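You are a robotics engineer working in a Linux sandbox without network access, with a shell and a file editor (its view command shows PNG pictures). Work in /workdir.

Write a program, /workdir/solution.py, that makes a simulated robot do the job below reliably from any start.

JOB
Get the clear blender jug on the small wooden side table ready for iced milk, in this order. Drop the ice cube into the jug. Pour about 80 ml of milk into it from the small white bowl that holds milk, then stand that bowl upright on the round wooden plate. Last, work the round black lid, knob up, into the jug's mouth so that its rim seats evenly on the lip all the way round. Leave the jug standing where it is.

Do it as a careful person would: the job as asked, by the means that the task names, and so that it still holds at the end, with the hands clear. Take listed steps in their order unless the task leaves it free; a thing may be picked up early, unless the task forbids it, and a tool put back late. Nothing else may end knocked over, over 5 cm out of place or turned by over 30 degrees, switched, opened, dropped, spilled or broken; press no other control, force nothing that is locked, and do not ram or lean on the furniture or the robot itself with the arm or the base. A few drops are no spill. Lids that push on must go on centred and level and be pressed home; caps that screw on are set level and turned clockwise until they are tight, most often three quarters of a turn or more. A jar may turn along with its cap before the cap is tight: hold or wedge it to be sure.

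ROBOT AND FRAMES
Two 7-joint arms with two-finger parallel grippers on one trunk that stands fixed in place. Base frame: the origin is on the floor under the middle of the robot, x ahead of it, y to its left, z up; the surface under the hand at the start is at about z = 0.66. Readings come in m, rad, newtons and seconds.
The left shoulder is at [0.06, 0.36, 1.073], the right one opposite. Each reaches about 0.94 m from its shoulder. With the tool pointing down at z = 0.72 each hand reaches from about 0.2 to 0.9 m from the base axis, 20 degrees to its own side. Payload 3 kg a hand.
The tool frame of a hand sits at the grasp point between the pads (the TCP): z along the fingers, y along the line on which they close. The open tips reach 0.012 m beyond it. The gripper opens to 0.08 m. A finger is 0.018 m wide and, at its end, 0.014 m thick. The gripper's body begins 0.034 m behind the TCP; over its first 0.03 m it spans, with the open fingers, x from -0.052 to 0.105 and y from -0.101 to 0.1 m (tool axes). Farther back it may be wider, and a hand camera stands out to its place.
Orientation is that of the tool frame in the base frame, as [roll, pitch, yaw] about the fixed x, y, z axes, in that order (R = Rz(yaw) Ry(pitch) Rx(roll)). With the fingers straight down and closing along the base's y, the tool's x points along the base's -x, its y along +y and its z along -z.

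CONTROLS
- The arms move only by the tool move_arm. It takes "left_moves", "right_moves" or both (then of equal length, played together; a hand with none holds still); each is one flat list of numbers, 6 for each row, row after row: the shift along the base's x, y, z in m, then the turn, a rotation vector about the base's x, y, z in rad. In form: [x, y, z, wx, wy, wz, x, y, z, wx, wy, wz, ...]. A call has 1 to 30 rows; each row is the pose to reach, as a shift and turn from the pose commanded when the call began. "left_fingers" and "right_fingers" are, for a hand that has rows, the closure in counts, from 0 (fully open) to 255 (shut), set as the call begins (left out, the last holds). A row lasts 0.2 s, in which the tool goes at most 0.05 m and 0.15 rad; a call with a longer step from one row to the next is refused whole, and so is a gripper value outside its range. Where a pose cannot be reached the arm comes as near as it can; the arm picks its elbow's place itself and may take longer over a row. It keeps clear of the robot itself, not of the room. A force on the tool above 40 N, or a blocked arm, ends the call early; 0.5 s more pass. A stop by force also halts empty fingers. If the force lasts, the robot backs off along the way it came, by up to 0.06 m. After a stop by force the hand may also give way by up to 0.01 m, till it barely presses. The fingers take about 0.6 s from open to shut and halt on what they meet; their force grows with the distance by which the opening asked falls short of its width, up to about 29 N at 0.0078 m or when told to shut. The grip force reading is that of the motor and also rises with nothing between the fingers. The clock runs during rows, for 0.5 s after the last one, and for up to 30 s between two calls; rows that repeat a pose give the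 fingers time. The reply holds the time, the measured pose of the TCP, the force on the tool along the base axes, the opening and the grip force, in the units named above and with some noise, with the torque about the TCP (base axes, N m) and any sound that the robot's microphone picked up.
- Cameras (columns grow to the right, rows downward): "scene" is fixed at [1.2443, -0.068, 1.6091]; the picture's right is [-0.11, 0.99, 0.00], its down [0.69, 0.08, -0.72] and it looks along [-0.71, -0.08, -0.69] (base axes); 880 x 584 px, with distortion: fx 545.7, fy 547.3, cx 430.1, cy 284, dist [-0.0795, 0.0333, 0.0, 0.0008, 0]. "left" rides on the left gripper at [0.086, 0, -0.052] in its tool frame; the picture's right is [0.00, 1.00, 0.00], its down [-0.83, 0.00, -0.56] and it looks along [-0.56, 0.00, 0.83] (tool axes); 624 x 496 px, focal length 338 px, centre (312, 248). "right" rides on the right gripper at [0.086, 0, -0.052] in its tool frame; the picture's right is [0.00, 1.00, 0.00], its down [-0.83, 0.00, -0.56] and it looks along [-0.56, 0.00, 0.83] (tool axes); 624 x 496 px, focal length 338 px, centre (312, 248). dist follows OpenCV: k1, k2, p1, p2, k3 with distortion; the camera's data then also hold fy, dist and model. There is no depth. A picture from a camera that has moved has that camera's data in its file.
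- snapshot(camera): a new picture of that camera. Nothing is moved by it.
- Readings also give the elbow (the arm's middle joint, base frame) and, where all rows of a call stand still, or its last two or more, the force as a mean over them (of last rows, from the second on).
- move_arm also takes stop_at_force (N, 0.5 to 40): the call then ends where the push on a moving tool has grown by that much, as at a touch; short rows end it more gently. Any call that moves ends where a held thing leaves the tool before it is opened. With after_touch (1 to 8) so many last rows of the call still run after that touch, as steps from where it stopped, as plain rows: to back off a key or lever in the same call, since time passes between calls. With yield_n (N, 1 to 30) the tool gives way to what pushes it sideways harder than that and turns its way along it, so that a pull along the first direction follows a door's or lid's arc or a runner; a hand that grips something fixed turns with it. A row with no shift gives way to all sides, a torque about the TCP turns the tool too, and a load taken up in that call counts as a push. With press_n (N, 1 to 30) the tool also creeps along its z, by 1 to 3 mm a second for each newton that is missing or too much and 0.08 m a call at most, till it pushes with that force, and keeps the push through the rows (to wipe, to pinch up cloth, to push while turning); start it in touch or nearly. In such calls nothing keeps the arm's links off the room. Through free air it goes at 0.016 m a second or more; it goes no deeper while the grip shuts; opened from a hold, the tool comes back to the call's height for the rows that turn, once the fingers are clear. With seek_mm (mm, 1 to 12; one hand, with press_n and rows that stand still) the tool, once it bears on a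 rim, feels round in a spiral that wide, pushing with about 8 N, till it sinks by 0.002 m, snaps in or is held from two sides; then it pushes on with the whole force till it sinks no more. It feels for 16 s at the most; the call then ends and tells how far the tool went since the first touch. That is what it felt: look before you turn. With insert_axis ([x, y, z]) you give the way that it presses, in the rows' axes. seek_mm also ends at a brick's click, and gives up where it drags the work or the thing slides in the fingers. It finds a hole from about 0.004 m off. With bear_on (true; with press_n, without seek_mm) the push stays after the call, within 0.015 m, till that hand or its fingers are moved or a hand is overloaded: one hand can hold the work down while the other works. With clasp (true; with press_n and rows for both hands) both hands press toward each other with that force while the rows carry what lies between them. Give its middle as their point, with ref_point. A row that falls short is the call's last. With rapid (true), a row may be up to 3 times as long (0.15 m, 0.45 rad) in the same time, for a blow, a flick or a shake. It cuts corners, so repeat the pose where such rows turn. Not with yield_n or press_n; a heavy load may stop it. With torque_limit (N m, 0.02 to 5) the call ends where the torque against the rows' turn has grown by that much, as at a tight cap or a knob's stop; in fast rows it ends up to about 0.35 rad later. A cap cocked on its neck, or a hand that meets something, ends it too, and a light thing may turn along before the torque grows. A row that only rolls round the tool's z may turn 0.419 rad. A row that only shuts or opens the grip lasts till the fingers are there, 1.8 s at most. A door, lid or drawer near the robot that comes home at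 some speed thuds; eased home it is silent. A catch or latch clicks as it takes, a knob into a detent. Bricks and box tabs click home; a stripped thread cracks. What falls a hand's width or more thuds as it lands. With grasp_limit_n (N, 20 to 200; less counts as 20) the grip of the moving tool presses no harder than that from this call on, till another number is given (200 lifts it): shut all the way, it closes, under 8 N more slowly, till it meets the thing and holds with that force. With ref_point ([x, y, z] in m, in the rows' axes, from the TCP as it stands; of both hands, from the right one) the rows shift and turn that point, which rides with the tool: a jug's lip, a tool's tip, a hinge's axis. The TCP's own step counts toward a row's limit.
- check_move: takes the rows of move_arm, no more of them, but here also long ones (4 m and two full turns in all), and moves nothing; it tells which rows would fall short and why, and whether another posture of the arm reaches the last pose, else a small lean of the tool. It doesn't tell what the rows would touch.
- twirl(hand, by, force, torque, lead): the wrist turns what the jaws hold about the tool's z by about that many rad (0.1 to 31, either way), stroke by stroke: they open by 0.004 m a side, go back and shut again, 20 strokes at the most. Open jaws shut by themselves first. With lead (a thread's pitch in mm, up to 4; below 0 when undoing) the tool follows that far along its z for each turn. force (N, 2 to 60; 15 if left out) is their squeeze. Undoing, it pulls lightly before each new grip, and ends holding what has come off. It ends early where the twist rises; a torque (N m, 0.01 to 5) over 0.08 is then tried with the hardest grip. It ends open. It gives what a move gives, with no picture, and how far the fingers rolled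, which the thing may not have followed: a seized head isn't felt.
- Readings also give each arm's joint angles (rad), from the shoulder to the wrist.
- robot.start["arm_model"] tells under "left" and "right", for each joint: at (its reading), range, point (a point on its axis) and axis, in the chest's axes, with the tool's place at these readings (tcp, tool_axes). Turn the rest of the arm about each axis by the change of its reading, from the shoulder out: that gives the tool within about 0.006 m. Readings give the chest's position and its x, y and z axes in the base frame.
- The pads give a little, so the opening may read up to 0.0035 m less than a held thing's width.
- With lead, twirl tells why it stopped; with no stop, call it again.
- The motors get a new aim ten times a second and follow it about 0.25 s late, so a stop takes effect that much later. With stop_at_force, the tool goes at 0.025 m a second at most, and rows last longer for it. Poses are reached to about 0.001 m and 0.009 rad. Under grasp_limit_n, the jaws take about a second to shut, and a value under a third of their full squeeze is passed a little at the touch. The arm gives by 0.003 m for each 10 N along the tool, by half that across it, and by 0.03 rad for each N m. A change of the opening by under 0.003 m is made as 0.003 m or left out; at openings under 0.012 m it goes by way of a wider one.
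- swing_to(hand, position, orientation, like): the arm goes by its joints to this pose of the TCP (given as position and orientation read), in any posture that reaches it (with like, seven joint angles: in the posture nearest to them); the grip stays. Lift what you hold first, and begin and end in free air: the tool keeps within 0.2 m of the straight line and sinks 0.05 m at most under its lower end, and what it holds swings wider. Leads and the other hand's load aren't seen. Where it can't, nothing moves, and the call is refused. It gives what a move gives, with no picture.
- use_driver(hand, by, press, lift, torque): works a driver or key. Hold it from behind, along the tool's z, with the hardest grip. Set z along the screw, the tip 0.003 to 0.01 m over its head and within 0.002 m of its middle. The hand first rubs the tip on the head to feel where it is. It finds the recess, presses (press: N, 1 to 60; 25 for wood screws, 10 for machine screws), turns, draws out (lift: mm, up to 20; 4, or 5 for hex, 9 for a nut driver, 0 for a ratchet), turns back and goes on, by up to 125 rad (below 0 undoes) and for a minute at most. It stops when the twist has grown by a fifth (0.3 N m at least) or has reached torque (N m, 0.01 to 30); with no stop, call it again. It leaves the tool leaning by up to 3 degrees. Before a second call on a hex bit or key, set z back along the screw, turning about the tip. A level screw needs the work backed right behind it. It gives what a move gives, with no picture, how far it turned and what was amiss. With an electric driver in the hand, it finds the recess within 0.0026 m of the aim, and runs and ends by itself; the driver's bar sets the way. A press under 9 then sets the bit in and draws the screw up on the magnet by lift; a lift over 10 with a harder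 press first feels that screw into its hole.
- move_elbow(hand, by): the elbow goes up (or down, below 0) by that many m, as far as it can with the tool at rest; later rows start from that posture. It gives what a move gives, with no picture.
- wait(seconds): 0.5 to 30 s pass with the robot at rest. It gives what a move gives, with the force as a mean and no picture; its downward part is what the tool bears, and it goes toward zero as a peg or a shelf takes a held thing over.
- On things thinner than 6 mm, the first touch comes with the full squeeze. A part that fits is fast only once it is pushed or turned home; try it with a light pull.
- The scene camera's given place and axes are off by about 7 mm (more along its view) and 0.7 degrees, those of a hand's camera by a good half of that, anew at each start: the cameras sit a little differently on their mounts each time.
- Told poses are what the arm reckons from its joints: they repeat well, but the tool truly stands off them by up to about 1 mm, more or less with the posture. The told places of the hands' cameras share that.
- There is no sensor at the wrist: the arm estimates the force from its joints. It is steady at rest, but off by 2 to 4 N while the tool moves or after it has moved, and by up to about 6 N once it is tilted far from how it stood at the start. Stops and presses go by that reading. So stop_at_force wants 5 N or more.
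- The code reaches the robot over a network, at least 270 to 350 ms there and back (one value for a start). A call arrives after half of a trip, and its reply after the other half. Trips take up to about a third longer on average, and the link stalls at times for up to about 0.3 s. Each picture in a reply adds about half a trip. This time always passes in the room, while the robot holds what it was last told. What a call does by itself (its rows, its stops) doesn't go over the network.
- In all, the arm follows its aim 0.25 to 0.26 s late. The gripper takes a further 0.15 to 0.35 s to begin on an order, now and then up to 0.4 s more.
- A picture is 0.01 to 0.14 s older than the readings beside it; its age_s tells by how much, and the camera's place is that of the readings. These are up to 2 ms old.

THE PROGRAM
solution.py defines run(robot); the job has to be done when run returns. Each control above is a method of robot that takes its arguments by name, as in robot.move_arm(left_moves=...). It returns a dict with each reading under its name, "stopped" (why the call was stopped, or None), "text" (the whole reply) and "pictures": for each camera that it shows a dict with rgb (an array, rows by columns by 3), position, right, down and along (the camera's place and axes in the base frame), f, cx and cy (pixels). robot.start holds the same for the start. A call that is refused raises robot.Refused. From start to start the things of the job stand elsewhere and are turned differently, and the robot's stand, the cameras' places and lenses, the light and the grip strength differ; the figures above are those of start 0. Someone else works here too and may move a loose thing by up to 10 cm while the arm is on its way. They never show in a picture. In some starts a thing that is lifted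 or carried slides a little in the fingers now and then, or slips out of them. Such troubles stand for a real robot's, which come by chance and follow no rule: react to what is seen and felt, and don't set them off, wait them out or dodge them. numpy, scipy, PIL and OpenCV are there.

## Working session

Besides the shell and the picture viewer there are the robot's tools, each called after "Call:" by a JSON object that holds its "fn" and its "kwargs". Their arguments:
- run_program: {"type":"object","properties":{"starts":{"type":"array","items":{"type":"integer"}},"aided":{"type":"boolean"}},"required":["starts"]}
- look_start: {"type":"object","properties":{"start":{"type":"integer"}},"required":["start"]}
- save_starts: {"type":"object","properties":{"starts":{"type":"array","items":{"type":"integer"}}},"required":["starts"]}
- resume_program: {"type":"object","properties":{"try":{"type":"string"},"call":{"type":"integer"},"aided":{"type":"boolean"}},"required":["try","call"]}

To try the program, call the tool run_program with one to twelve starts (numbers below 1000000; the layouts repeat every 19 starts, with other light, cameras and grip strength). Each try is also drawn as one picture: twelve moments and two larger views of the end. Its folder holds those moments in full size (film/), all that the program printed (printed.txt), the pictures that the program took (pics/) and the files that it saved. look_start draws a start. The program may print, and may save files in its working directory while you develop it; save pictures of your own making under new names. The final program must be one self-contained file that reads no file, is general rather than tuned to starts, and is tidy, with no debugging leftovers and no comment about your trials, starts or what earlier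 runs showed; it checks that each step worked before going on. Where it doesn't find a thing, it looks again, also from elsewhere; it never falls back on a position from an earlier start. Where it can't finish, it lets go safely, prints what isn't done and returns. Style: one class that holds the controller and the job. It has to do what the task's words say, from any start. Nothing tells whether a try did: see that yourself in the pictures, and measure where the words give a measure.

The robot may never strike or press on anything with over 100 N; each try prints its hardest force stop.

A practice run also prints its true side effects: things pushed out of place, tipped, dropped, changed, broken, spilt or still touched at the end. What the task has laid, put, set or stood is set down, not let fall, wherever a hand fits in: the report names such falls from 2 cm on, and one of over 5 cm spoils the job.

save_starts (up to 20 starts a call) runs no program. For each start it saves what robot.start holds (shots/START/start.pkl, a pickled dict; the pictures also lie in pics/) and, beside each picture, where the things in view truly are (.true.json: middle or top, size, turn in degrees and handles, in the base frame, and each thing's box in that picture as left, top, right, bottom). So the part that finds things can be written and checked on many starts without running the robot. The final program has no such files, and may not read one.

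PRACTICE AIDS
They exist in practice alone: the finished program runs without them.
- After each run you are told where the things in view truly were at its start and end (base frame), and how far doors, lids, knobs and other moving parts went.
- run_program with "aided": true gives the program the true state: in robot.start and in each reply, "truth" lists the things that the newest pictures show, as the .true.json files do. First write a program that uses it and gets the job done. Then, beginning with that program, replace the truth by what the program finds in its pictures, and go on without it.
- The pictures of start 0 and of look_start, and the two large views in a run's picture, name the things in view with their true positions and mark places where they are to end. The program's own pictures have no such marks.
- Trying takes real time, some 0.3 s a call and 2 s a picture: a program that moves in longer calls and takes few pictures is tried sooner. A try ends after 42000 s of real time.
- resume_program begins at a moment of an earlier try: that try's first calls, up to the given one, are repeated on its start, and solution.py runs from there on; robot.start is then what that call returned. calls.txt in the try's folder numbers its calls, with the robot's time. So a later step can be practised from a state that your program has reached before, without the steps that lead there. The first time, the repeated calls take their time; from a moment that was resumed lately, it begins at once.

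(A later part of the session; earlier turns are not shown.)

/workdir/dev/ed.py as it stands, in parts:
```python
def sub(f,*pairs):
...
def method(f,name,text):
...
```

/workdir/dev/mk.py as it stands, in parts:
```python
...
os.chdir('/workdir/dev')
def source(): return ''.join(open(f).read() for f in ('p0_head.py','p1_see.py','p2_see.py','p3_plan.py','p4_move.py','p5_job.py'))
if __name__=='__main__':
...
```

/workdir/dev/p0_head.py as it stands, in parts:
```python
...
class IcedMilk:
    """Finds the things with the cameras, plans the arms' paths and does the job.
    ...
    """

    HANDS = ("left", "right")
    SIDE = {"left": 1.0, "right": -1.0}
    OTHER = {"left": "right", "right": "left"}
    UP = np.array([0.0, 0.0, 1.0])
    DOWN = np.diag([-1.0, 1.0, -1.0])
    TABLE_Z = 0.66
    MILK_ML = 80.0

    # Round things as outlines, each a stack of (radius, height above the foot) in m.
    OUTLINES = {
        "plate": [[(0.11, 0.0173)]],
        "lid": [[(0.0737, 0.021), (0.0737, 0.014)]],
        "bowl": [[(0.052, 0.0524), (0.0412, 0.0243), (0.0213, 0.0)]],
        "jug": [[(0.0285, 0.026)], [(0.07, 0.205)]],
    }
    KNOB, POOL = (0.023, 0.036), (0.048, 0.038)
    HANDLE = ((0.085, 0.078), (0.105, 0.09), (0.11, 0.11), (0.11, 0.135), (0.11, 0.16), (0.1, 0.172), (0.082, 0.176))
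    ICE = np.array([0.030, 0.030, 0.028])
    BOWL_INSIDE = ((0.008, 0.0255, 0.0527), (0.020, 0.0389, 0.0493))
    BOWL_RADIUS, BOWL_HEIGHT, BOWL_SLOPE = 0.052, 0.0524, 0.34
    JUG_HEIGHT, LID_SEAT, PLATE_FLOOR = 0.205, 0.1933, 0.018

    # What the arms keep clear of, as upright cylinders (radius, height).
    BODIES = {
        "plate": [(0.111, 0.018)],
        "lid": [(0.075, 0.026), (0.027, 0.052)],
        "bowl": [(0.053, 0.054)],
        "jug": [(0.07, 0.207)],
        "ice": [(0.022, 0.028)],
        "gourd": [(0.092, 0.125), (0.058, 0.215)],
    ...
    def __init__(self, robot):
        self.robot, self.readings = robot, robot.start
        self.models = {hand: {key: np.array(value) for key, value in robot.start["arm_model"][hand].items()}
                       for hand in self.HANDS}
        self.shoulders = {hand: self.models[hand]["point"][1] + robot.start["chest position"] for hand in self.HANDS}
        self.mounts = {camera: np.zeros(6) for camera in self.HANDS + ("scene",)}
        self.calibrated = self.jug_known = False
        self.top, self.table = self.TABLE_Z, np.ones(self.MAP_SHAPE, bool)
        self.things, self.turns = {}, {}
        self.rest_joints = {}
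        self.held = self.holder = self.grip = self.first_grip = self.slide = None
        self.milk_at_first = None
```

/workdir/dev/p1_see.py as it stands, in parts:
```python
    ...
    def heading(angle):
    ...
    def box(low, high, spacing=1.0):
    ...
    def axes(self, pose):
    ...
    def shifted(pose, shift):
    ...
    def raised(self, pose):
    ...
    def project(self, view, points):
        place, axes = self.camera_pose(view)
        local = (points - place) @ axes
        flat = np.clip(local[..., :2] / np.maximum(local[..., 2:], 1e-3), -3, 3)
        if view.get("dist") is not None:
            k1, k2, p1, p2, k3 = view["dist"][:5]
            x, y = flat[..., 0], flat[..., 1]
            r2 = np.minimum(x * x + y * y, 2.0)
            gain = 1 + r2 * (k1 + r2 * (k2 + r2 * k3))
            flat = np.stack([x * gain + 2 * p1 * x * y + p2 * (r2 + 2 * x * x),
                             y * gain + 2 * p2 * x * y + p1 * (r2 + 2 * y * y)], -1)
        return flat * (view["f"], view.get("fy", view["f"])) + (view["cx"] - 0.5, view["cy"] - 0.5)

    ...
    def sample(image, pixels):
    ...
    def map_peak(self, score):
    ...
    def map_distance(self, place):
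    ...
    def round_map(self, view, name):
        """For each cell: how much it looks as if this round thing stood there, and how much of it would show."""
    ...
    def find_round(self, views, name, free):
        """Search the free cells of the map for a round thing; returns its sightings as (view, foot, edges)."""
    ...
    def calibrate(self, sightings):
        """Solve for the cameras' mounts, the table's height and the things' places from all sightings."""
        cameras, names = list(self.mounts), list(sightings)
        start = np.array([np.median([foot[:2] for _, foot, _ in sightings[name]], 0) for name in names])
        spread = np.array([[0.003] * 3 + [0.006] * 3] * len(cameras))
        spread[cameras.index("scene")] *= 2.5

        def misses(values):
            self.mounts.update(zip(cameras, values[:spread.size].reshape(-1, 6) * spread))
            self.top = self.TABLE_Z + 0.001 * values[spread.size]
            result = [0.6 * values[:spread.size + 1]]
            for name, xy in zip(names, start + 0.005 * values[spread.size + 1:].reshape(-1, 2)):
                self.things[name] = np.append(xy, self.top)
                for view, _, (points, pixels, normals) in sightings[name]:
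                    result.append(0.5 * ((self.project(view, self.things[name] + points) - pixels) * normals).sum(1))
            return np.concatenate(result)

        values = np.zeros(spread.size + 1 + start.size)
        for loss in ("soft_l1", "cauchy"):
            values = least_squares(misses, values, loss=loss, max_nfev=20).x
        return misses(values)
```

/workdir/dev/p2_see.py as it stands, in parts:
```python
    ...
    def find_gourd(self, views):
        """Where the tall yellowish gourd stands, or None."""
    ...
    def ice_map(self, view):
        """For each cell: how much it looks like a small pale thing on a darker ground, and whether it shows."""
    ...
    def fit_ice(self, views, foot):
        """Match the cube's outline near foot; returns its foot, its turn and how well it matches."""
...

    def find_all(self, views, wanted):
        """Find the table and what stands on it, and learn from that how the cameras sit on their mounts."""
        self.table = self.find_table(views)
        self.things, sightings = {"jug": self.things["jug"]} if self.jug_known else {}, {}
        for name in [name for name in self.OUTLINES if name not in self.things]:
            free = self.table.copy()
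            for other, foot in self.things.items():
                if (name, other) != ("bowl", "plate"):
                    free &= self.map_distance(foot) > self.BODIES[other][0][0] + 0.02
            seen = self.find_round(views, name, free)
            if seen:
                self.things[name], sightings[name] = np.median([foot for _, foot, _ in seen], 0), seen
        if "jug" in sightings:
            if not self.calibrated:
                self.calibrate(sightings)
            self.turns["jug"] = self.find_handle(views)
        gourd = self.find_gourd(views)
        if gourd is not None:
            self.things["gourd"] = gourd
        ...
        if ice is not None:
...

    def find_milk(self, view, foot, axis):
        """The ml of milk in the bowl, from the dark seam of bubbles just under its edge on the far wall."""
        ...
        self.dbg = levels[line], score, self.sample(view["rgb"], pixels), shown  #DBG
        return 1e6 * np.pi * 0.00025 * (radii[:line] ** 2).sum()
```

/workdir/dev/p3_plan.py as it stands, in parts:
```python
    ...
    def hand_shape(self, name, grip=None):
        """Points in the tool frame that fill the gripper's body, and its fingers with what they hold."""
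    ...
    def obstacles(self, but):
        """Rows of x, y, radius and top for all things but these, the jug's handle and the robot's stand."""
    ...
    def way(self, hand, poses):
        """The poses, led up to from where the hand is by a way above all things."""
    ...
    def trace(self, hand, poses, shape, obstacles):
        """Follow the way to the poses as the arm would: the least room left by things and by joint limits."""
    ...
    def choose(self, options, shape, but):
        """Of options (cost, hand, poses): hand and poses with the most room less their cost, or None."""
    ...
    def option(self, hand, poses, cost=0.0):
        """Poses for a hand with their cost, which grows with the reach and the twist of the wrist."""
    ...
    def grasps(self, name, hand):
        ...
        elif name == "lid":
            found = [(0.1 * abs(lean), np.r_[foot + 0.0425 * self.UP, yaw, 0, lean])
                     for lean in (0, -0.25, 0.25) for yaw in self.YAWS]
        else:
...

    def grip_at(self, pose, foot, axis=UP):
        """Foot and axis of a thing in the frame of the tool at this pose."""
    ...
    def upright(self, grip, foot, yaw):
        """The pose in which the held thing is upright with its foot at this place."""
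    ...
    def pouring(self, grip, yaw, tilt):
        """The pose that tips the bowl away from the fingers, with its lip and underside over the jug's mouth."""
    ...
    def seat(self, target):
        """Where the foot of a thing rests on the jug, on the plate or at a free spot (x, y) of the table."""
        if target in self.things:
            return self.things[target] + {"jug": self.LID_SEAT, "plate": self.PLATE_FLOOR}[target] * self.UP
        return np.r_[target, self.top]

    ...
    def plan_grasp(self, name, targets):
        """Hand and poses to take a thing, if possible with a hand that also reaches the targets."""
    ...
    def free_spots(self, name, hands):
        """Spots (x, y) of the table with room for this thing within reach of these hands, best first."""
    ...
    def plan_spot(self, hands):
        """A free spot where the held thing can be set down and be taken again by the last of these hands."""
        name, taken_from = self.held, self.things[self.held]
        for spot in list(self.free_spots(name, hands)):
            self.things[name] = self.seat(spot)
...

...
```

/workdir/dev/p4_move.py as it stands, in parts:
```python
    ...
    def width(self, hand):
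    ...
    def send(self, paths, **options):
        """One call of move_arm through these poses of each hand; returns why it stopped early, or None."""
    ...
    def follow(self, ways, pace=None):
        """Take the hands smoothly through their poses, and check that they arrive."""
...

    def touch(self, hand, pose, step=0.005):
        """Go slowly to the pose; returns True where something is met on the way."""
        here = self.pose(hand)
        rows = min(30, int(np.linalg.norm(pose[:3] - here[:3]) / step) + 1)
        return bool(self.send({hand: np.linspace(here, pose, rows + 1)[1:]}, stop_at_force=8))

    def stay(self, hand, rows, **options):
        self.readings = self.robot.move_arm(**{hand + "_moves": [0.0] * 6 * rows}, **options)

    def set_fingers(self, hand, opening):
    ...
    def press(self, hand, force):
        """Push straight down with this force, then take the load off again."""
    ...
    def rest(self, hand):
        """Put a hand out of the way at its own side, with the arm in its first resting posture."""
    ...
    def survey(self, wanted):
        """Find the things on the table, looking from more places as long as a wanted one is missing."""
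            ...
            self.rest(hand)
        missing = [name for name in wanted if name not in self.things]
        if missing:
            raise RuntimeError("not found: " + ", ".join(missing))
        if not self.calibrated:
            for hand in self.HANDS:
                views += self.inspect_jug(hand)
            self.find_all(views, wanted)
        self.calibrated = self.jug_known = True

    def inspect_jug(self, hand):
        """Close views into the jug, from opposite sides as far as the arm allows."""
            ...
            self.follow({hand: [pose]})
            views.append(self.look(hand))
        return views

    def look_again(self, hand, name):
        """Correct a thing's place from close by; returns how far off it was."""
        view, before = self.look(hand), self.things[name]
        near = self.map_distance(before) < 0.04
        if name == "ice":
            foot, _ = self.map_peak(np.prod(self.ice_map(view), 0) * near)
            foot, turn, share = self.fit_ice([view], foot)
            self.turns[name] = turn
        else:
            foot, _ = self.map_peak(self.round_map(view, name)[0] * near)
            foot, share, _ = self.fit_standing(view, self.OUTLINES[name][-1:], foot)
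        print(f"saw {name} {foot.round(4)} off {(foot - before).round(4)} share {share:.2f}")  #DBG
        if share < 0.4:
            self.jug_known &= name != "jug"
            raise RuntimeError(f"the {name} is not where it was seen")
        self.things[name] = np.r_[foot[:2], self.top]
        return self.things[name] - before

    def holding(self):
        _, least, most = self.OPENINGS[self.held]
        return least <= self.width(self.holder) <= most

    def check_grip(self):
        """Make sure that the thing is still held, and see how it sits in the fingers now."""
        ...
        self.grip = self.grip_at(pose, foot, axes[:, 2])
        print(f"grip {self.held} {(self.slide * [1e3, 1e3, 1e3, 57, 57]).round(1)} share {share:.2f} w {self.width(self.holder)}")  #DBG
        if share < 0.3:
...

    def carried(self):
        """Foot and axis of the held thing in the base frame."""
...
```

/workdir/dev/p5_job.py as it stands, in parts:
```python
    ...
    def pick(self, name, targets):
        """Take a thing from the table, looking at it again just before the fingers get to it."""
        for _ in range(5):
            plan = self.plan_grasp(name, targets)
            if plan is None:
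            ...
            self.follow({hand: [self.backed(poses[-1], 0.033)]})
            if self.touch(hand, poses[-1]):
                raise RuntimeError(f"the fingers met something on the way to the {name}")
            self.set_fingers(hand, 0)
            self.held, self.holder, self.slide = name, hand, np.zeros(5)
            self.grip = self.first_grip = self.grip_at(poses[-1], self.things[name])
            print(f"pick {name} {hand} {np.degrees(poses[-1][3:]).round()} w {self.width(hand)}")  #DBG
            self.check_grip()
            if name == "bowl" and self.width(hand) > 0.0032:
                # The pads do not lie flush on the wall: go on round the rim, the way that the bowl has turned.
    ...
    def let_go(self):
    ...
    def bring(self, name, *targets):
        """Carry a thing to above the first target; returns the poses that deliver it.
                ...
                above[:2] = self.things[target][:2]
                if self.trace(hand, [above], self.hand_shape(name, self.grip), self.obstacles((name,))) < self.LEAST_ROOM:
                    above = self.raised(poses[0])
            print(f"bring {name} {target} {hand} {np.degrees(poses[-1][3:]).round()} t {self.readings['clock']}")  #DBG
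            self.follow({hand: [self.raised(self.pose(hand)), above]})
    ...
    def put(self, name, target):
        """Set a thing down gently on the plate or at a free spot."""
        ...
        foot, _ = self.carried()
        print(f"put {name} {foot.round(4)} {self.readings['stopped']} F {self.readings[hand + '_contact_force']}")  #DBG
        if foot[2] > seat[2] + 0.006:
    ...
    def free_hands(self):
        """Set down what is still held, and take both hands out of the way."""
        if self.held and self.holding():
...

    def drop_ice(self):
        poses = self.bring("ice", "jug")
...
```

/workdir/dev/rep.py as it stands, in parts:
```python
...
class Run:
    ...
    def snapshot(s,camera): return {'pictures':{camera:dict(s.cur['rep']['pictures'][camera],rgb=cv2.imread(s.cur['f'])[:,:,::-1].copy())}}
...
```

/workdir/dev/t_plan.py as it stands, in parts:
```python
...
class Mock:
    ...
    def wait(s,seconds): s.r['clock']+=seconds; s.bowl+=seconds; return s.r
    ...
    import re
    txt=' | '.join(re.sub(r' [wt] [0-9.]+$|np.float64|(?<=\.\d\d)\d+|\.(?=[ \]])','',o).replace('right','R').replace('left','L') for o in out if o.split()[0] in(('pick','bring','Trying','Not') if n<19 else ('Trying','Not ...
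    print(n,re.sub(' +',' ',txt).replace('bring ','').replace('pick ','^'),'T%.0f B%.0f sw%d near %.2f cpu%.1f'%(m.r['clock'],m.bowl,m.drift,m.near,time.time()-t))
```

```bash
cd /workdir/dev && sed -n 5,40p e7.py; grep -v '^go' ../runs/007_start0/printed.txt | cut -c1-260 | head -20
```

```text
def body(x,robot):
    d=np.radians; Z=np.array([0,0,1.]); h='right'
    def jug():
        j=x.truth['blender jug']; jc=np.array(j['centre'])-0.025*np.array([np.cos(d(j['yaw'])),np.sin(d(j['yaw'])),0]); jc[2]=0.865; return jc
    def st(tag):
        l=x.last; t=x.truth['blender lid']; print('#',tag,l[h+'_position'],'w',l[h+'_width'],'F',l[h+'_contact_force'],l[h+'_ft_torque'],t['centre'],t['tilt'],jug()[:2].round(4),x.truth['blender jug']['tilt'],[(k,l[k]) for k in l if k not in robot.start and 'allow' not in k])
    l=np.array(x.truth['blender lid']['centre']); l[2]=0.66+0.0425
    x.go(h,l+Z*0.06,DOWN); x.snap(h,'hover'); x.go(h,l,DOWN,v=0.01); x.snap(h,'at'); st('at'); x.go(h,l,DOWN,fingers=255); st('shut')
    x.go(h,l+Z*0.25,DOWN); st('up'); x.snap(h,'up')
    for off in (0,0.003,0.006):
        j=jug()+Z*0.0425+[0,off,0]
        x.go(h,j+Z*0.03,DOWN); x.go(h,j+Z*0.004,DOWN,v=0.01); st('over %g'%off)
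        for dz in (2,6,9,12,15):
            rep=x.go(h,j-Z*dz/1000,DOWN,v=0.001,stop_at_force=15); st(dz)
            if rep['stopped']: break
        rep=x.note(robot.move_arm(right_moves=[0.]*6*8,press_n=25)); st('press')
        x.snap(h,'in')
        x.go(h,j+Z*0.03,DOWN,v=0.003); st('out')
```

```bash
cd /workdir/dev && mkdir -p bak && cp p?_*.py bak/ && python3 - <<'E'
from ed import *
sub('p0_head.py',
('''    JUG_HEIGHT, LID_SEAT, PLATE_FLOOR = 0.205, 0.1933, 0.018
''','''    JUG_HEIGHT, LID_SEAT, LID_HEIGHT, PLATE_FLOOR = 0.205, 0.1933, 0.039, 0.018
    FINGERTIPS = 0.012
'''),
('''for camera in self.HANDS + ("scene",)}''','''for camera in self.HANDS}'''),
('''        self.milk_at_first = None
''','''        self.empty_jug = self.milk_at_first = None
'''))
sub('p1_see.py',
('''        spread[cameras.index("scene")] *= 2.5
''',''),
('''        if view.get("dist") is not None:
            k1, k2, p1, p2, k3 = view["dist"][:5]
            x, y = flat[..., 0], flat[..., 1]
            r2 = np.minimum(x * x + y * y, 2.0)
            gain = 1 + r2 * (k1 + r2 * (k2 + r2 * k3))
            flat = np.stack([x * gain + 2 * p1 * x * y + p2 * (r2 + 2 * x * x),
                             y * gain + 2 * p2 * x * y + p1 * (r2 + 2 * y * y)], -1)
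''','''        if view.get("dist") is not None:
            k1, k2, p1, p2, k3 = view["dist"][:5]
            x, y = flat[..., 0], flat[..., 1]
            r2 = np.minimum(x * x + y * y, 2.0)
            gain = 1 + r2 * (k1 + r2 * (k2 + r2 * k3))
            flat = np.stack([x * gain + 2 * p1 * x * y + p2 * (r2 + 2 * x * x),
                             y * gain + 2 * p2 * x * y + p1 * (r2 + 2 * y * y)], -1)
'''))
method('p1_see.py','look','''
    def look(self, hand):
        """A new picture from a hand's camera, with its log colours and a mask of what the fingers do not hide."""
        view = dict(self.robot.snapshot(camera=hand)["pictures"][hand], camera=hand)
        view["log"] = np.log(cv2.GaussianBlur(view["rgb"].astype(np.float32), (0, 0), 0.8) + 10)
        clear = np.zeros(view["rgb"].shape[:2], np.uint8)
        clear[3:-25, 3:-3] = 1
        pose, half = self.pose(hand), self.width(hand) / 2
        finger = np.vstack([self.box((-0.013, half - 0.004, 0.016), (0.013, half + 0.019, 0.016)),
                            self.box((-0.015, half - 0.004, -0.034), (0.015, half + 0.034, -0.034))])
        for side in (-1, 1):
            pixels = self.project(view, pose[:3] + (finger * (1, side, 1)) @ self.axes(pose).T)
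            cv2.fillConvexPoly(clear, cv2.convexHull(pixels.astype(np.int32)), 0)
        view["clear"] = clear.astype(np.float32)
        return view
''')
sub('p2_see.py',
('''    def find_milk(self''','''    def jug_floor(self, view):
        """How bright the view is just above the jug's floor, as a small map."""
        points = self.things["jug"] + self.box((-0.04, -0.04, 0.042), (0.04, 0.04, 0.042), 0.0021)
        return self.sample(view["log"][..., 2], self.project(view, points)).reshape(40, 40)

    def find_milk(self'''),
('''        gourd = self.find_gourd(views)
''','''        if self.bowl_on_plate():
            self.things["bowl"][2] += self.PLATE_FLOOR
        gourd = self.find_gourd(views)
'''),
('''    def find_all(self''','''    def bowl_on_plate(self):
        return ("bowl" in self.things and "plate" in self.things
                and np.linalg.norm((self.things["bowl"] - self.things["plate"])[:2]) < 0.05)

    def find_all(self'''))
sub('p3_plan.py',('foot + 0.0425 * self.UP','foot + (self.LID_HEIGHT - 0.001) * self.UP'),
('''        if target in self.things:
            return self.things[target] +''','''        if isinstance(target, str):
            return self.things[target] +'''),
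('for spot in list(self.free_spots(name, hands)):','for spot in [*self.free_spots(name, hands), tuple(taken_from[:2])]:'))
method('p4_move.py','touch','''
    def touch(self, hand, pose, step=0.005):
        """Go slowly toward the pose until something is met; returns how far short of it the hand stays."""
        here = self.pose(hand)
        rows = min(30, int(np.linalg.norm(pose[:3] - here[:3]) / step) + 1)
        self.send({hand: np.linspace(here, pose, rows + 1)[1:]}, stop_at_force=8)
        return np.linalg.norm(pose[:3] - self.pose(hand)[:3])
''')
sub('p4_move.py',
('''        missing = [name for name in wanted if name not in self.things]
        if missing:
            raise RuntimeError("not found: " + ", ".join(missing))
        if not self.calibrated:
            for hand in self.HANDS:
                views += self.inspect_jug(hand)
            self.find_all(views, wanted)
        self.calibrated = self.jug_known = True
''','''        self.need("jug")
        if not self.calibrated:
            for hand in self.HANDS:
                views += self.inspect_jug(hand)
            self.find_all(views, wanted)
            self.need(*wanted)
        self.calibrated = self.jug_known = True

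    def need(self, *names):
        for name in names:
            if name not in self.things:
                raise RuntimeError(f"the {name} was not found")
'''),
('''            views.append(self.look(hand))
        return views''','''            views.append(self.look(hand))
            self.empty_jug = hand, pose, views[-1]
        return views'''))
method('p4_move.py','look_again','''
    def look_again(self, hand, name):
        """Correct a thing's place from close by; returns how far off it was."""
        view, before = self.look(hand), self.things[name]
        distance = self.map_distance(before)
        if name == "ice":
            foot, _ = self.map_peak(np.prod(self.ice_map(view), 0) * (distance < 0.04))
            foot, self.turns[name], share = self.fit_ice([view], foot)
        else:
            foot, _ = self.map_peak(self.round_map(view, name)[0] * (distance < 0.04))
            foot, share, _ = self.fit_standing(view, self.OUTLINES[name][-1:], foot)
        print(f"saw {name} {((foot - before) * 1000).round(1)} {share:.2f}")  #DBG
        if share < 0.4 and name in self.OUTLINES:
            seen = self.find_round([view, self.look(self.OTHER[hand])], name, distance < 0.13)
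            foot, share = (seen[0][1], 1) if seen else (foot, share)
        if share < 0.4:
            self.jug_known &= name != "jug"
            raise RuntimeError(f"the {name} is not where it was seen")
        self.things[name] = np.r_[foot[:2], self.top]
        return self.things[name] - before
''')
sub('p4_move.py',('''print(f"grip {self.held} {(self.slide * [1e3, 1e3, 1e3, 57, 57]).round(1)} share {share:.2f} w {self.width(self.holder)}")''','''print(f"g {(self.slide * [1e3, 1e3, 1e3, 57, 57]).round().astype(int)} {share:.2f} {self.width(self.holder) * 1000:.1f}", end="; ")'''))
sub('p5_job.py',
('''        for _ in range(5):
            plan = self.plan_grasp(name, targets)''','''        self.need(name, *targets)
        for _ in range(5):
            plan = self.plan_grasp(name, targets)'''),
('if self.touch(hand, poses[-1]):','if self.touch(hand, poses[-1]) > 0.006:'),
('''            self.set_fingers(hand, 0)
            self.held, self.holder, self.slide = name, hand, np.zeros(5)
            self.grip = self.first_grip = self.grip_at(poses[-1], self.things[name])
            print(f"pick {name} {hand} {np.degrees(poses[-1][3:]).round()} w {self.width(hand)}")  #DBG
''','''            self.held, self.holder, self.slide = name, hand, np.zeros(5)
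            self.grip = self.first_grip = self.grip_at(self.pose(hand), self.things[name])
            self.set_fingers(hand, 0)
            print(f"pick {name} {hand} {np.degrees(poses[-1][3:]).round()} z {self.pose(hand)[2] - self.top:.4f} w {self.width(hand)}")  #DBG
'''),
('''                if self.trace(hand, [above], self.hand_shape(name, self.grip), self.obstacles((name,))) < self.LEAST_ROOM:
                    above = self.raised(poses[0])
''','''                room = self.trace(hand, [above], self.hand_shape(name, self.grip), self.obstacles((name,)))
                above = above if room >= self.LEAST_ROOM else self.raised(poses[0])
'''),
('''{self.readings['stopped']} F''','''F'''),
('''        """Set down what is still held, and take both hands out of the way."""''','''        """Set down what is still held, and take both hands out of the way."""'''))
s=open('p5_job.py').read(); s=s[:s.index('    def drop_ice(')]+'''    def ice_in_jug(self):
        """Whether the jug's floor has changed since it was seen empty, looked at from the same pose."""
        if self.empty_jug is None:
            return False
        hand, pose, empty = self.empty_jug
        self.rest(self.OTHER[hand])
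        self.follow({hand: self.way(hand, [pose])})
        change = self.jug_floor(self.look(hand)) - self.jug_floor(empty)
        print(f"ice change {cv2.blur(np.abs(change - np.median(change)), (9, 9)).max():.2f}")  #DBG
        return cv2.blur(np.abs(change - np.median(change)), (9, 9)).max() > 0.15

    def drop_ice(self):
        """Let go of the cube in the jug's mouth, and see that it has landed inside."""
        if "ice" in self.things:
            mouth = self.bring("ice", "jug")[0]
            hand = self.holder
            self.follow({hand: [self.raised(mouth)]})
            self.empty_jug = hand, self.raised(mouth), self.look(hand)
            self.follow({hand: [self.shifted(mouth, 0.045 * self.UP)]})
            if self.touch(hand, mouth) > 0.012:
                raise RuntimeError("the hand met something at the jug's mouth")
            self.let_go()
            del self.things["ice"]
        if not self.ice_in_jug():
            raise RuntimeError("the ice cube is not to be seen in the jug")

    def measure_milk(self):
        """How many ml the held bowl holds once the milk has settled, or None if its edge does not show."""
        self.readings = self.robot.wait(seconds=1.5)
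        return self.find_milk(self.check_grip(), *self.carried())

    def tip_bowl(self, yaw, to_keep):
        """Tip the bowl over the jug as far as leaves this many ml in it, and right it again."""
        tilt = np.radians(np.interp(to_keep, *self.TILTS))
        poses = [self.pouring(self.grip, yaw, angle) for angle in np.linspace(0, tilt, 9)]
        try:
            self.follow({self.holder: poses}, 0.5)
            self.readings = self.robot.wait(seconds=4)
        finally:
            self.follow({self.holder: poses[:1]}, 0.5)

    def pour_milk(self):
        """Pour a little short of the amount, measure what is left in the bowl, and make up the rest."""
        yaw, aim, error = None, None, -10.0
        for _ in range(8):
            if self.held is None:
                yaw = self.bring("bowl", "jug", "plate")[0][3]
            self.follow({self.holder: [self.pouring(self.grip, yaw, 0)]})
            left = self.measure_milk()
            print(f"milk {left} {self.dbg[1].max():.2f}")  #DBG
            if left is None or (self.milk_at_first is None and left < 0.8 * self.MILK_ML):
                raise RuntimeError("the level of the milk does not show")
            self.milk_at_first = self.milk_at_first or left
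            if self.milk_at_first - left > self.MILK_ML - 5:
                print(f"Poured {self.milk_at_first - left:.0f} ml of milk.")
                return
            if self.slide[2] > 0.011:
                self.put("bowl", self.plan_spot((self.holder,)))
                continue
            error = error if aim is None else np.clip(left - aim, -15, error + 15)
            aim = self.milk_at_first - self.MILK_ML - error
            self.tip_bowl(yaw, aim)
        raise RuntimeError("too little milk comes out")

    def stand_bowl(self):
        """Set the bowl on the middle of the plate, and see that it stands there."""
        if self.held or not self.bowl_on_plate():
            self.put("bowl", "plate")
            view = self.look(self.holder)
            self.things["bowl"], share, _ = self.fit_standing(view, self.OUTLINES["bowl"], self.things["bowl"])
            print(f"bowl stands {share:.2f}")  #DBG
            if share < 0.4 or not self.bowl_on_plate():
                raise RuntimeError("the bowl is not to be seen standing on the plate")

    def go_over_jug(self, hands):
        """Take the first of these hands that reaches, shut, to above the jug; returns it and its pose on the knob."""
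        knob = self.seat("jug") + (self.LID_HEIGHT + self.FINGERTIPS) * self.UP
        options = [self.option(hand, [np.r_[knob, yaw, 0, 0]], rank) for rank, hand in enumerate(hands)
                   for yaw in self.YAWS]
        plan = self.choose(options, self.hand_shape("lid"), ("lid", "jug"))
        if plan is None:
            raise RuntimeError("no hand can get over the jug")
        hand, (pose,) = plan
        self.rest(self.OTHER[hand])
        self.set_fingers(hand, 0)
        self.follow({hand: self.way(hand, [self.raised(pose)])})
        return hand, pose

    def insert_lid(self):
        """Measure the jug's rim, lower the lid into it, feeling round if it catches, and push it in."""
        plan = self.plan_grasp("lid", ("jug",))
        hand, pose = self.go_over_jug((plan[0], self.OTHER[plan[0]]) if plan else self.HANDS)
        shift = self.look_again(hand, "jug")
        self.follow({hand: self.way(hand, [self.shifted(pose, shift + 0.012 * self.UP)])})
        self.look_again(hand, "jug")
        yaw = self.bring("lid", "jug")[0][3]
        hand = self.holder
        for shift in [np.zeros(3), *(0.005 * self.heading(np.arange(6) * np.pi / 3))]:
            seat = self.seat("jug") + shift
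            above = self.upright(self.grip, seat + 0.022 * self.UP, yaw)
            self.follow({hand: [above]})
            self.touch(hand, self.upright(self.grip, seat - 0.003 * self.UP, yaw), 0.001)
            if self.holding():
                self.check_grip()
                print(f"lid gap {self.carried()[0][2] - seat[2]:.4f} F {self.readings[hand + '_contact_force']}")  #DBG
                if self.carried()[0][2] > seat[2] + 0.0045:
                    self.follow({hand: [self.upright(self.grip, seat + 0.022 * self.UP, yaw)]}, 0.3)
                    continue
                self.press(hand, 30)
            self.let_go()
            del self.things["lid"]
            return
        raise RuntimeError("the lid does not go into the jug's mouth")

    def seat_lid(self):
        """Put the lid in, press it home on its knob, and check by sight and touch that it is down on the lip."""
        if "lid" in self.things:
            self.insert_lid()
        hand, pose = self.go_over_jug((self.holder, self.OTHER[self.holder]))
        foot, share, _ = self.fit_standing(self.look(hand), self.OUTLINES["lid"], self.seat("jug"))
        shift = (foot - self.seat("jug")) * (1, 1, 0)
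        if share < 0.4 or np.linalg.norm(shift) > 0.01:
            raise RuntimeError("the lid is not to be seen on the jug")
        self.follow({hand: [self.shifted(pose, shift + 0.018 * self.UP)]})
        self.touch(hand, self.shifted(pose, shift - 0.004 * self.UP), 0.002)
        self.press(hand, 30)
        gap = self.pose(hand)[2] - pose[2]
        print(f"knob {shift.round(4)} {share:.2f} gap {gap:.4f} F {self.readings[hand + '_contact_force']}")  #DBG
        self.follow({hand: [self.raised(self.pose(hand))]})
        if abs(gap) > 0.004:
            raise RuntimeError("the lid is not down on the lip")

    def work(self):
        """Do the steps in their order; after a trouble, start the step afresh from a new look round."""
        steps = [("the ice cube is not in the jug", self.drop_ice, ("ice", "jug", "bowl", "plate", "lid")),
                 ("the milk is not poured", self.pour_milk, ("jug", "bowl", "plate", "lid")),
                 ("the bowl is not on the plate", self.stand_bowl, ("jug", "bowl", "plate", "lid")),
                 ("the lid is not seated", self.seat_lid, ("jug", "lid"))]
        troubles, surveyed = 0, False
        while steps and troubles < self.MOST_TROUBLES:
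            _, step, wanted = steps[0]
            try:
                if troubles:
                    self.free_hands()
                if troubles or not surveyed:
                    self.survey(wanted)
                    surveyed = True
                step()
                steps, troubles = steps[1:], 0
            except (RuntimeError, self.robot.Refused) as trouble:
                print("Trouble:", trouble)
                troubles += 1
        for lack, _, _ in steps:
            print("Not done:", lack)
        for _ in range(self.MOST_TROUBLES):
            try:
                return self.free_hands()
            except (RuntimeError, self.robot.Refused) as trouble:
                print("Trouble:", trouble)
        print("Not done: the hands are not clear")


def run(robot):
    IcedMilk(robot).work()
'''
open('p5_job.py','w').write(s)
sub('p0_head.py',('''    MILK_ML = 80.0
''','''    MILK_ML = 80.0
    MOST_TROUBLES = 5
'''),('''    BOWL_RADIUS,''','''    TILTS = ((0, 8, 20, 35, 48, 67, 87, 112), (65, 52, 45, 40, 35, 30, 25, 20))
    BOWL_RADIUS,'''))
sub('p2_see.py',('return 1e6 * np.pi * 0.00025 * (radii[:line] ** 2).sum()','return 1e6 * np.pi * 0.00025 * (radii[:line] ** 2).sum() if score[line - 4] > 0.25 else None'))
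sub('t_plan.py',('''    def look_again''','''    def ice_in_jug(s): return True
    def fit_standing(s,v,o,f): return f,1,None
    dbg=(0,np.zeros(1))
    def look_again'''),("'Trying','Not') if n<19 else ('Trying'","'Trouble:','Not') if n<19 else ('Trouble:'"),("r' [wt] [0-9.]+$|","r' [wtz] [0-9.]+|"))
E
python3 t_plan.py "range(19)" | cut -c1-330; python3 mk.py dev
```

```text
0 ^ice R [16 0 14] | ice jug R [45 0 0] | ^bowl L [-45 19 0] | bowl jug L [-90 -32 -0] | bowl ((0.57), (0.08)) L [-112 19 0] | ^bowl R [ 22 -19 0] | bowl plate R [ 45 -19 -0] | ^lid R [22 0 0] | lid jug R [68 0 -0] | Trouble: the lid is not down on the lip | ^lid R [22 0 0] | lid jug R [68 0 -0] | Trouble: the lid is not down on
1 ^ice R [145 0 29] | ice jug R [68 0 0] | ^bowl R [ 68 -19 0] | bowl jug R [22 32 -0] | bowl plate R [ 22 -19 0] | ^lid R [22 0 0] | lid jug R [68 -0 -0] | Trouble: the lid is not down on the lip | ^lid R [22 0 0] | lid jug R [68 -0 -0] | Trouble: the lid is not down on the lip | ^lid R [22 0 0] | lid jug R [68 -0 -0] | Trouble
2 ^ice R [6 0 0] | ice jug R [90 0 0] | ^bowl L [-22 -19 0] | bowl jug L [-180 32 -0] | bowl ((0.48), (-0.02)) L [-180 -19 0] | ^bowl R [45 19 0] | bowl plate R [22 19 0] | ^lid R [45 0 0] | lid jug R [90 -0 0] | Trouble: the lid is not down on the lip | ^lid R [45 0 0] | lid jug R [90 -0 -0] | Trouble: the lid is not down on th
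3 ^ice R [108 0 0] | ice jug R [68 0 0] | ^bowl L [-22 -19 0] | bowl jug L [-45 32 -0] | bowl ((0.58), (-0.09)) L [-180 -19 0] | ^bowl R [ 90 -19 0] | bowl plate R [ 45 -19 -0] | ^lid R [45 0 0] | lid jug R [68 0 -0] | Trouble: the lid is not down on the lip | ^lid R [45 0 0] | lid jug R [68 0 -0] | Trouble: the lid is not down 
4 ^ice R [133 0 -14] | ice jug R [68 0 0] | ^bowl L [-45 19 0] | bowl jug L [-67 -32 -0] | bowl ((0.59), (-0.07)) L [ 0 19 -0] | ^bowl R [45 19 0] | bowl plate R [-22 19 0] | ^lid R [22 0 0] | lid jug R [68 -0 -0] | Trouble: the lid is not down on the lip | ^lid R [22 0 0] | lid jug R [68 0 -0] | Trouble: the lid is not down on 
5 ^ice R [-61 0 14] | ice jug R [68 0 0] | ^bowl R [45 19 0] | bowl jug R [ 67 -32 -0] | bowl plate R [22 19 0] | ^lid R [22 0 0] | lid jug R [68 -0 -0] | Trouble: the lid is not down on the lip | ^lid R [45 0 0] | lid jug R [68 0 0] | Trouble: the lid is not down on the lip | ^lid R [45 0 0] | lid jug R [45 0 0] | Trouble: the 
6 ^ice R [-105 0 14] | ice jug R [68 0 0] | ^bowl R [22 19 0] | bowl jug R [ 67 -32 -0] | bowl plate R [ 0 19 0] | ^lid R [22 0 0] | lid jug R [68 -0 -0] | Trouble: the lid is not down on the lip | ^lid R [22 0 0] | lid jug R [68 -0 -0] | Trouble: the lid is not down on the lip | ^lid R [22 0 0] | lid jug R [68 -0 -0] | Trouble:
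7 ^ice L [-11 0 0] | ice jug L [-68 0 0] | ^bowl R [ 68 -19 0] | bowl jug R [67 32 -0] | bowl plate R [ 90 -19 -0] | ^lid R [-45 0 0] | lid jug R [45 0 0] | Trouble: the lid is not down on the lip | ^lid R [22 0 0] | lid jug R [45 0 -0] | Trouble: the lid is not down on the lip | ^lid R [22 0 0] | lid jug R [45 0 -0] | Trouble: 
8 ^ice R [102 0 0] | ice jug R [68 0 0] | ^bowl R [90 19 0] | bowl jug R [ 22 -32 0] | bowl plate R [22 19 0] | ^lid R [22 0 0] | lid jug R [68 -0 -0] | Trouble: the lid is not down on the lip | ^lid R [22 0 0] | lid jug R [68 -0 -0] | Trouble: the lid is not down on the lip | ^lid R [90 0 0] | lid jug R [68 -0 -0] | Trouble: th
9 ^ice R [52 0 0] | ice jug R [45 0 0] | ^bowl R [ 90 -19 0] | bowl jug R [90 32 -0] | bowl plate R [112 -19 -0] | ^lid R [22 0 0] | lid jug R [45 -0 -0] | Trouble: the lid is not down on the lip | ^lid R [22 0 0] | lid jug R [45 -0 -0] | Trouble: the lid is not down on the lip | ^lid R [22 0 0] | lid jug R [45 -0 -0] | Trouble:
10 ^ice L [65 0 0] | ice jug L [-68 0 0] | ^bowl R [ 90 -19 0] | bowl jug R [45 32 -0] | bowl plate R [ 45 -19 -0] | ^lid R [45 0 0] | lid jug R [68 -0 -0] | Trouble: the lid is not down on the lip | ^lid R [45 0 0] | lid jug R [68 -0 -0] | Trouble: the lid is not down on the lip | ^lid R [45 0 0] | lid jug R [68 -0 -0] | Troubl
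11 ^ice R [48 0 0] | ice jug R [45 0 0] | ^bowl L [-22 -19 0] | bowl jug L [-45 32 -0] | bowl plate L [ 45 -19 0] | ^lid R [68 0 0] | lid jug R [68 0 -0] | Trouble: the lid is not down on the lip | ^lid R [68 0 0] | lid jug R [68 0 -0] | Trouble: the lid is not down on the lip | ^lid R [68 0 0] | lid jug R [68 0 -0] | Trouble: t
12 ^ice L [-45 0 0] | ice jug L [-68 0 -17] | ^bowl R [22 19 0] | bowl jug R [ 45 -32 -0] | bowl plate R [22 19 0] | ^lid L [-22 0 0] | lid ((0.59), (0.05)) L [-45 -0 -0] | ^lid R [68 0 0] | lid jug R [45 -0 0] | Trouble: the lid is not down on the lip | ^lid L [-22 0 0] | lid ((0.58), (0.04)) L [-45 -0 -0] | ^lid R [68 0 0] | l
13 ^ice R [-81 0 43] | ice jug R [68 0 0] | ^bowl L [-45 -19 0] | bowl jug L [-68 32 -0] | bowl ((0.61), (-0.01)) L [-158 -19 0] | ^bowl R [67 19 0] | bowl plate R [-22 19 0] | ^lid R [45 0 0] | lid jug R [68 -0 0] | Trouble: the lid is not down on the lip | ^lid R [45 0 0] | lid jug R [68 0 -0] | Trouble: the lid is not down on
14 ^ice R [10 0 0] | ice jug R [90 0 0] | ^bowl L [-45 -19 0] | bowl jug L [-45 32 -0] | bowl ((0.47), (1.11e-16)) L [-180 -19 0] | ^bowl R [ 90 -19 0] | bowl plate R [ 45 -19 -0] | ^lid L [-90 0 0] | lid jug L [-45 -0 -0] | Trouble: the lid is not down on the lip | ^lid L [-90 0 0] | lid jug L [-45 -0 -0] | Trouble: the lid is 
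15 ^ice L [-104 0 0] | ice jug L [-68 0 0] | ^bowl L [-22 -19 0] | bowl jug L [-45 32 -0] | bowl ((0.53), (-0.12)) L [-180 -19 -0] | ^bowl R [45 19 0] | bowl plate R [ 0 19 0] | ^lid L [-90 0 0] | lid jug L [-68 0 0] | Trouble: the lid is not down on the lip | ^lid L [-90 0 0] | lid jug L [-68 -0 -0] | Trouble: the lid is not do
16 ^ice R [19 0 0] | ice jug R [68 0 0] | ^bowl L [-22 -19 0] | bowl jug L [-45 32 -0] | bowl ((0.61), (-0.10)) L [-202 -19 0] | ^bowl R [22 19 0] | bowl plate R [ 0 19 0] | ^lid R [45 0 0] | lid jug R [68 -0 -0] | Trouble: the lid is not down on the lip | ^lid R [45 0 0] | lid jug R [68 -0 0] | Trouble: the lid is not down on t
17 ^ice R [ 7 0 14] | ice jug R [68 0 0] | ^bowl L [-22 -19 0] | bowl jug L [-68 32 -0] | bowl ((0.55), (0.07)) L [-45 -19 -0] | ^bowl R [ 0 -19 0] | bowl plate R [ 22 -19 -0] | ^lid R [22 0 0] | lid jug R [68 0 -0] | Trouble: the lid is not down on the lip | ^lid R [22 0 0] | lid jug R [68 0 -0] | Trouble: the lid is not down o
18 ^ice R [118 0 0] | ice jug R [45 0 0] | ^bowl R [ 90 -19 0] | bowl jug R [45 32 -0] | bowl plate R [112 -19 0] | ^lid R [22 0 0] | lid jug R [45 -0 -0] | Trouble: the lid is not down on the lip | ^lid R [22 0 0] | lid jug R [45 -0 -0] | Trouble: the lid is not down on the lip | ^lid R [22 0 0] | lid jug R [45 -0 -0] | Trouble
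1143 lines
```

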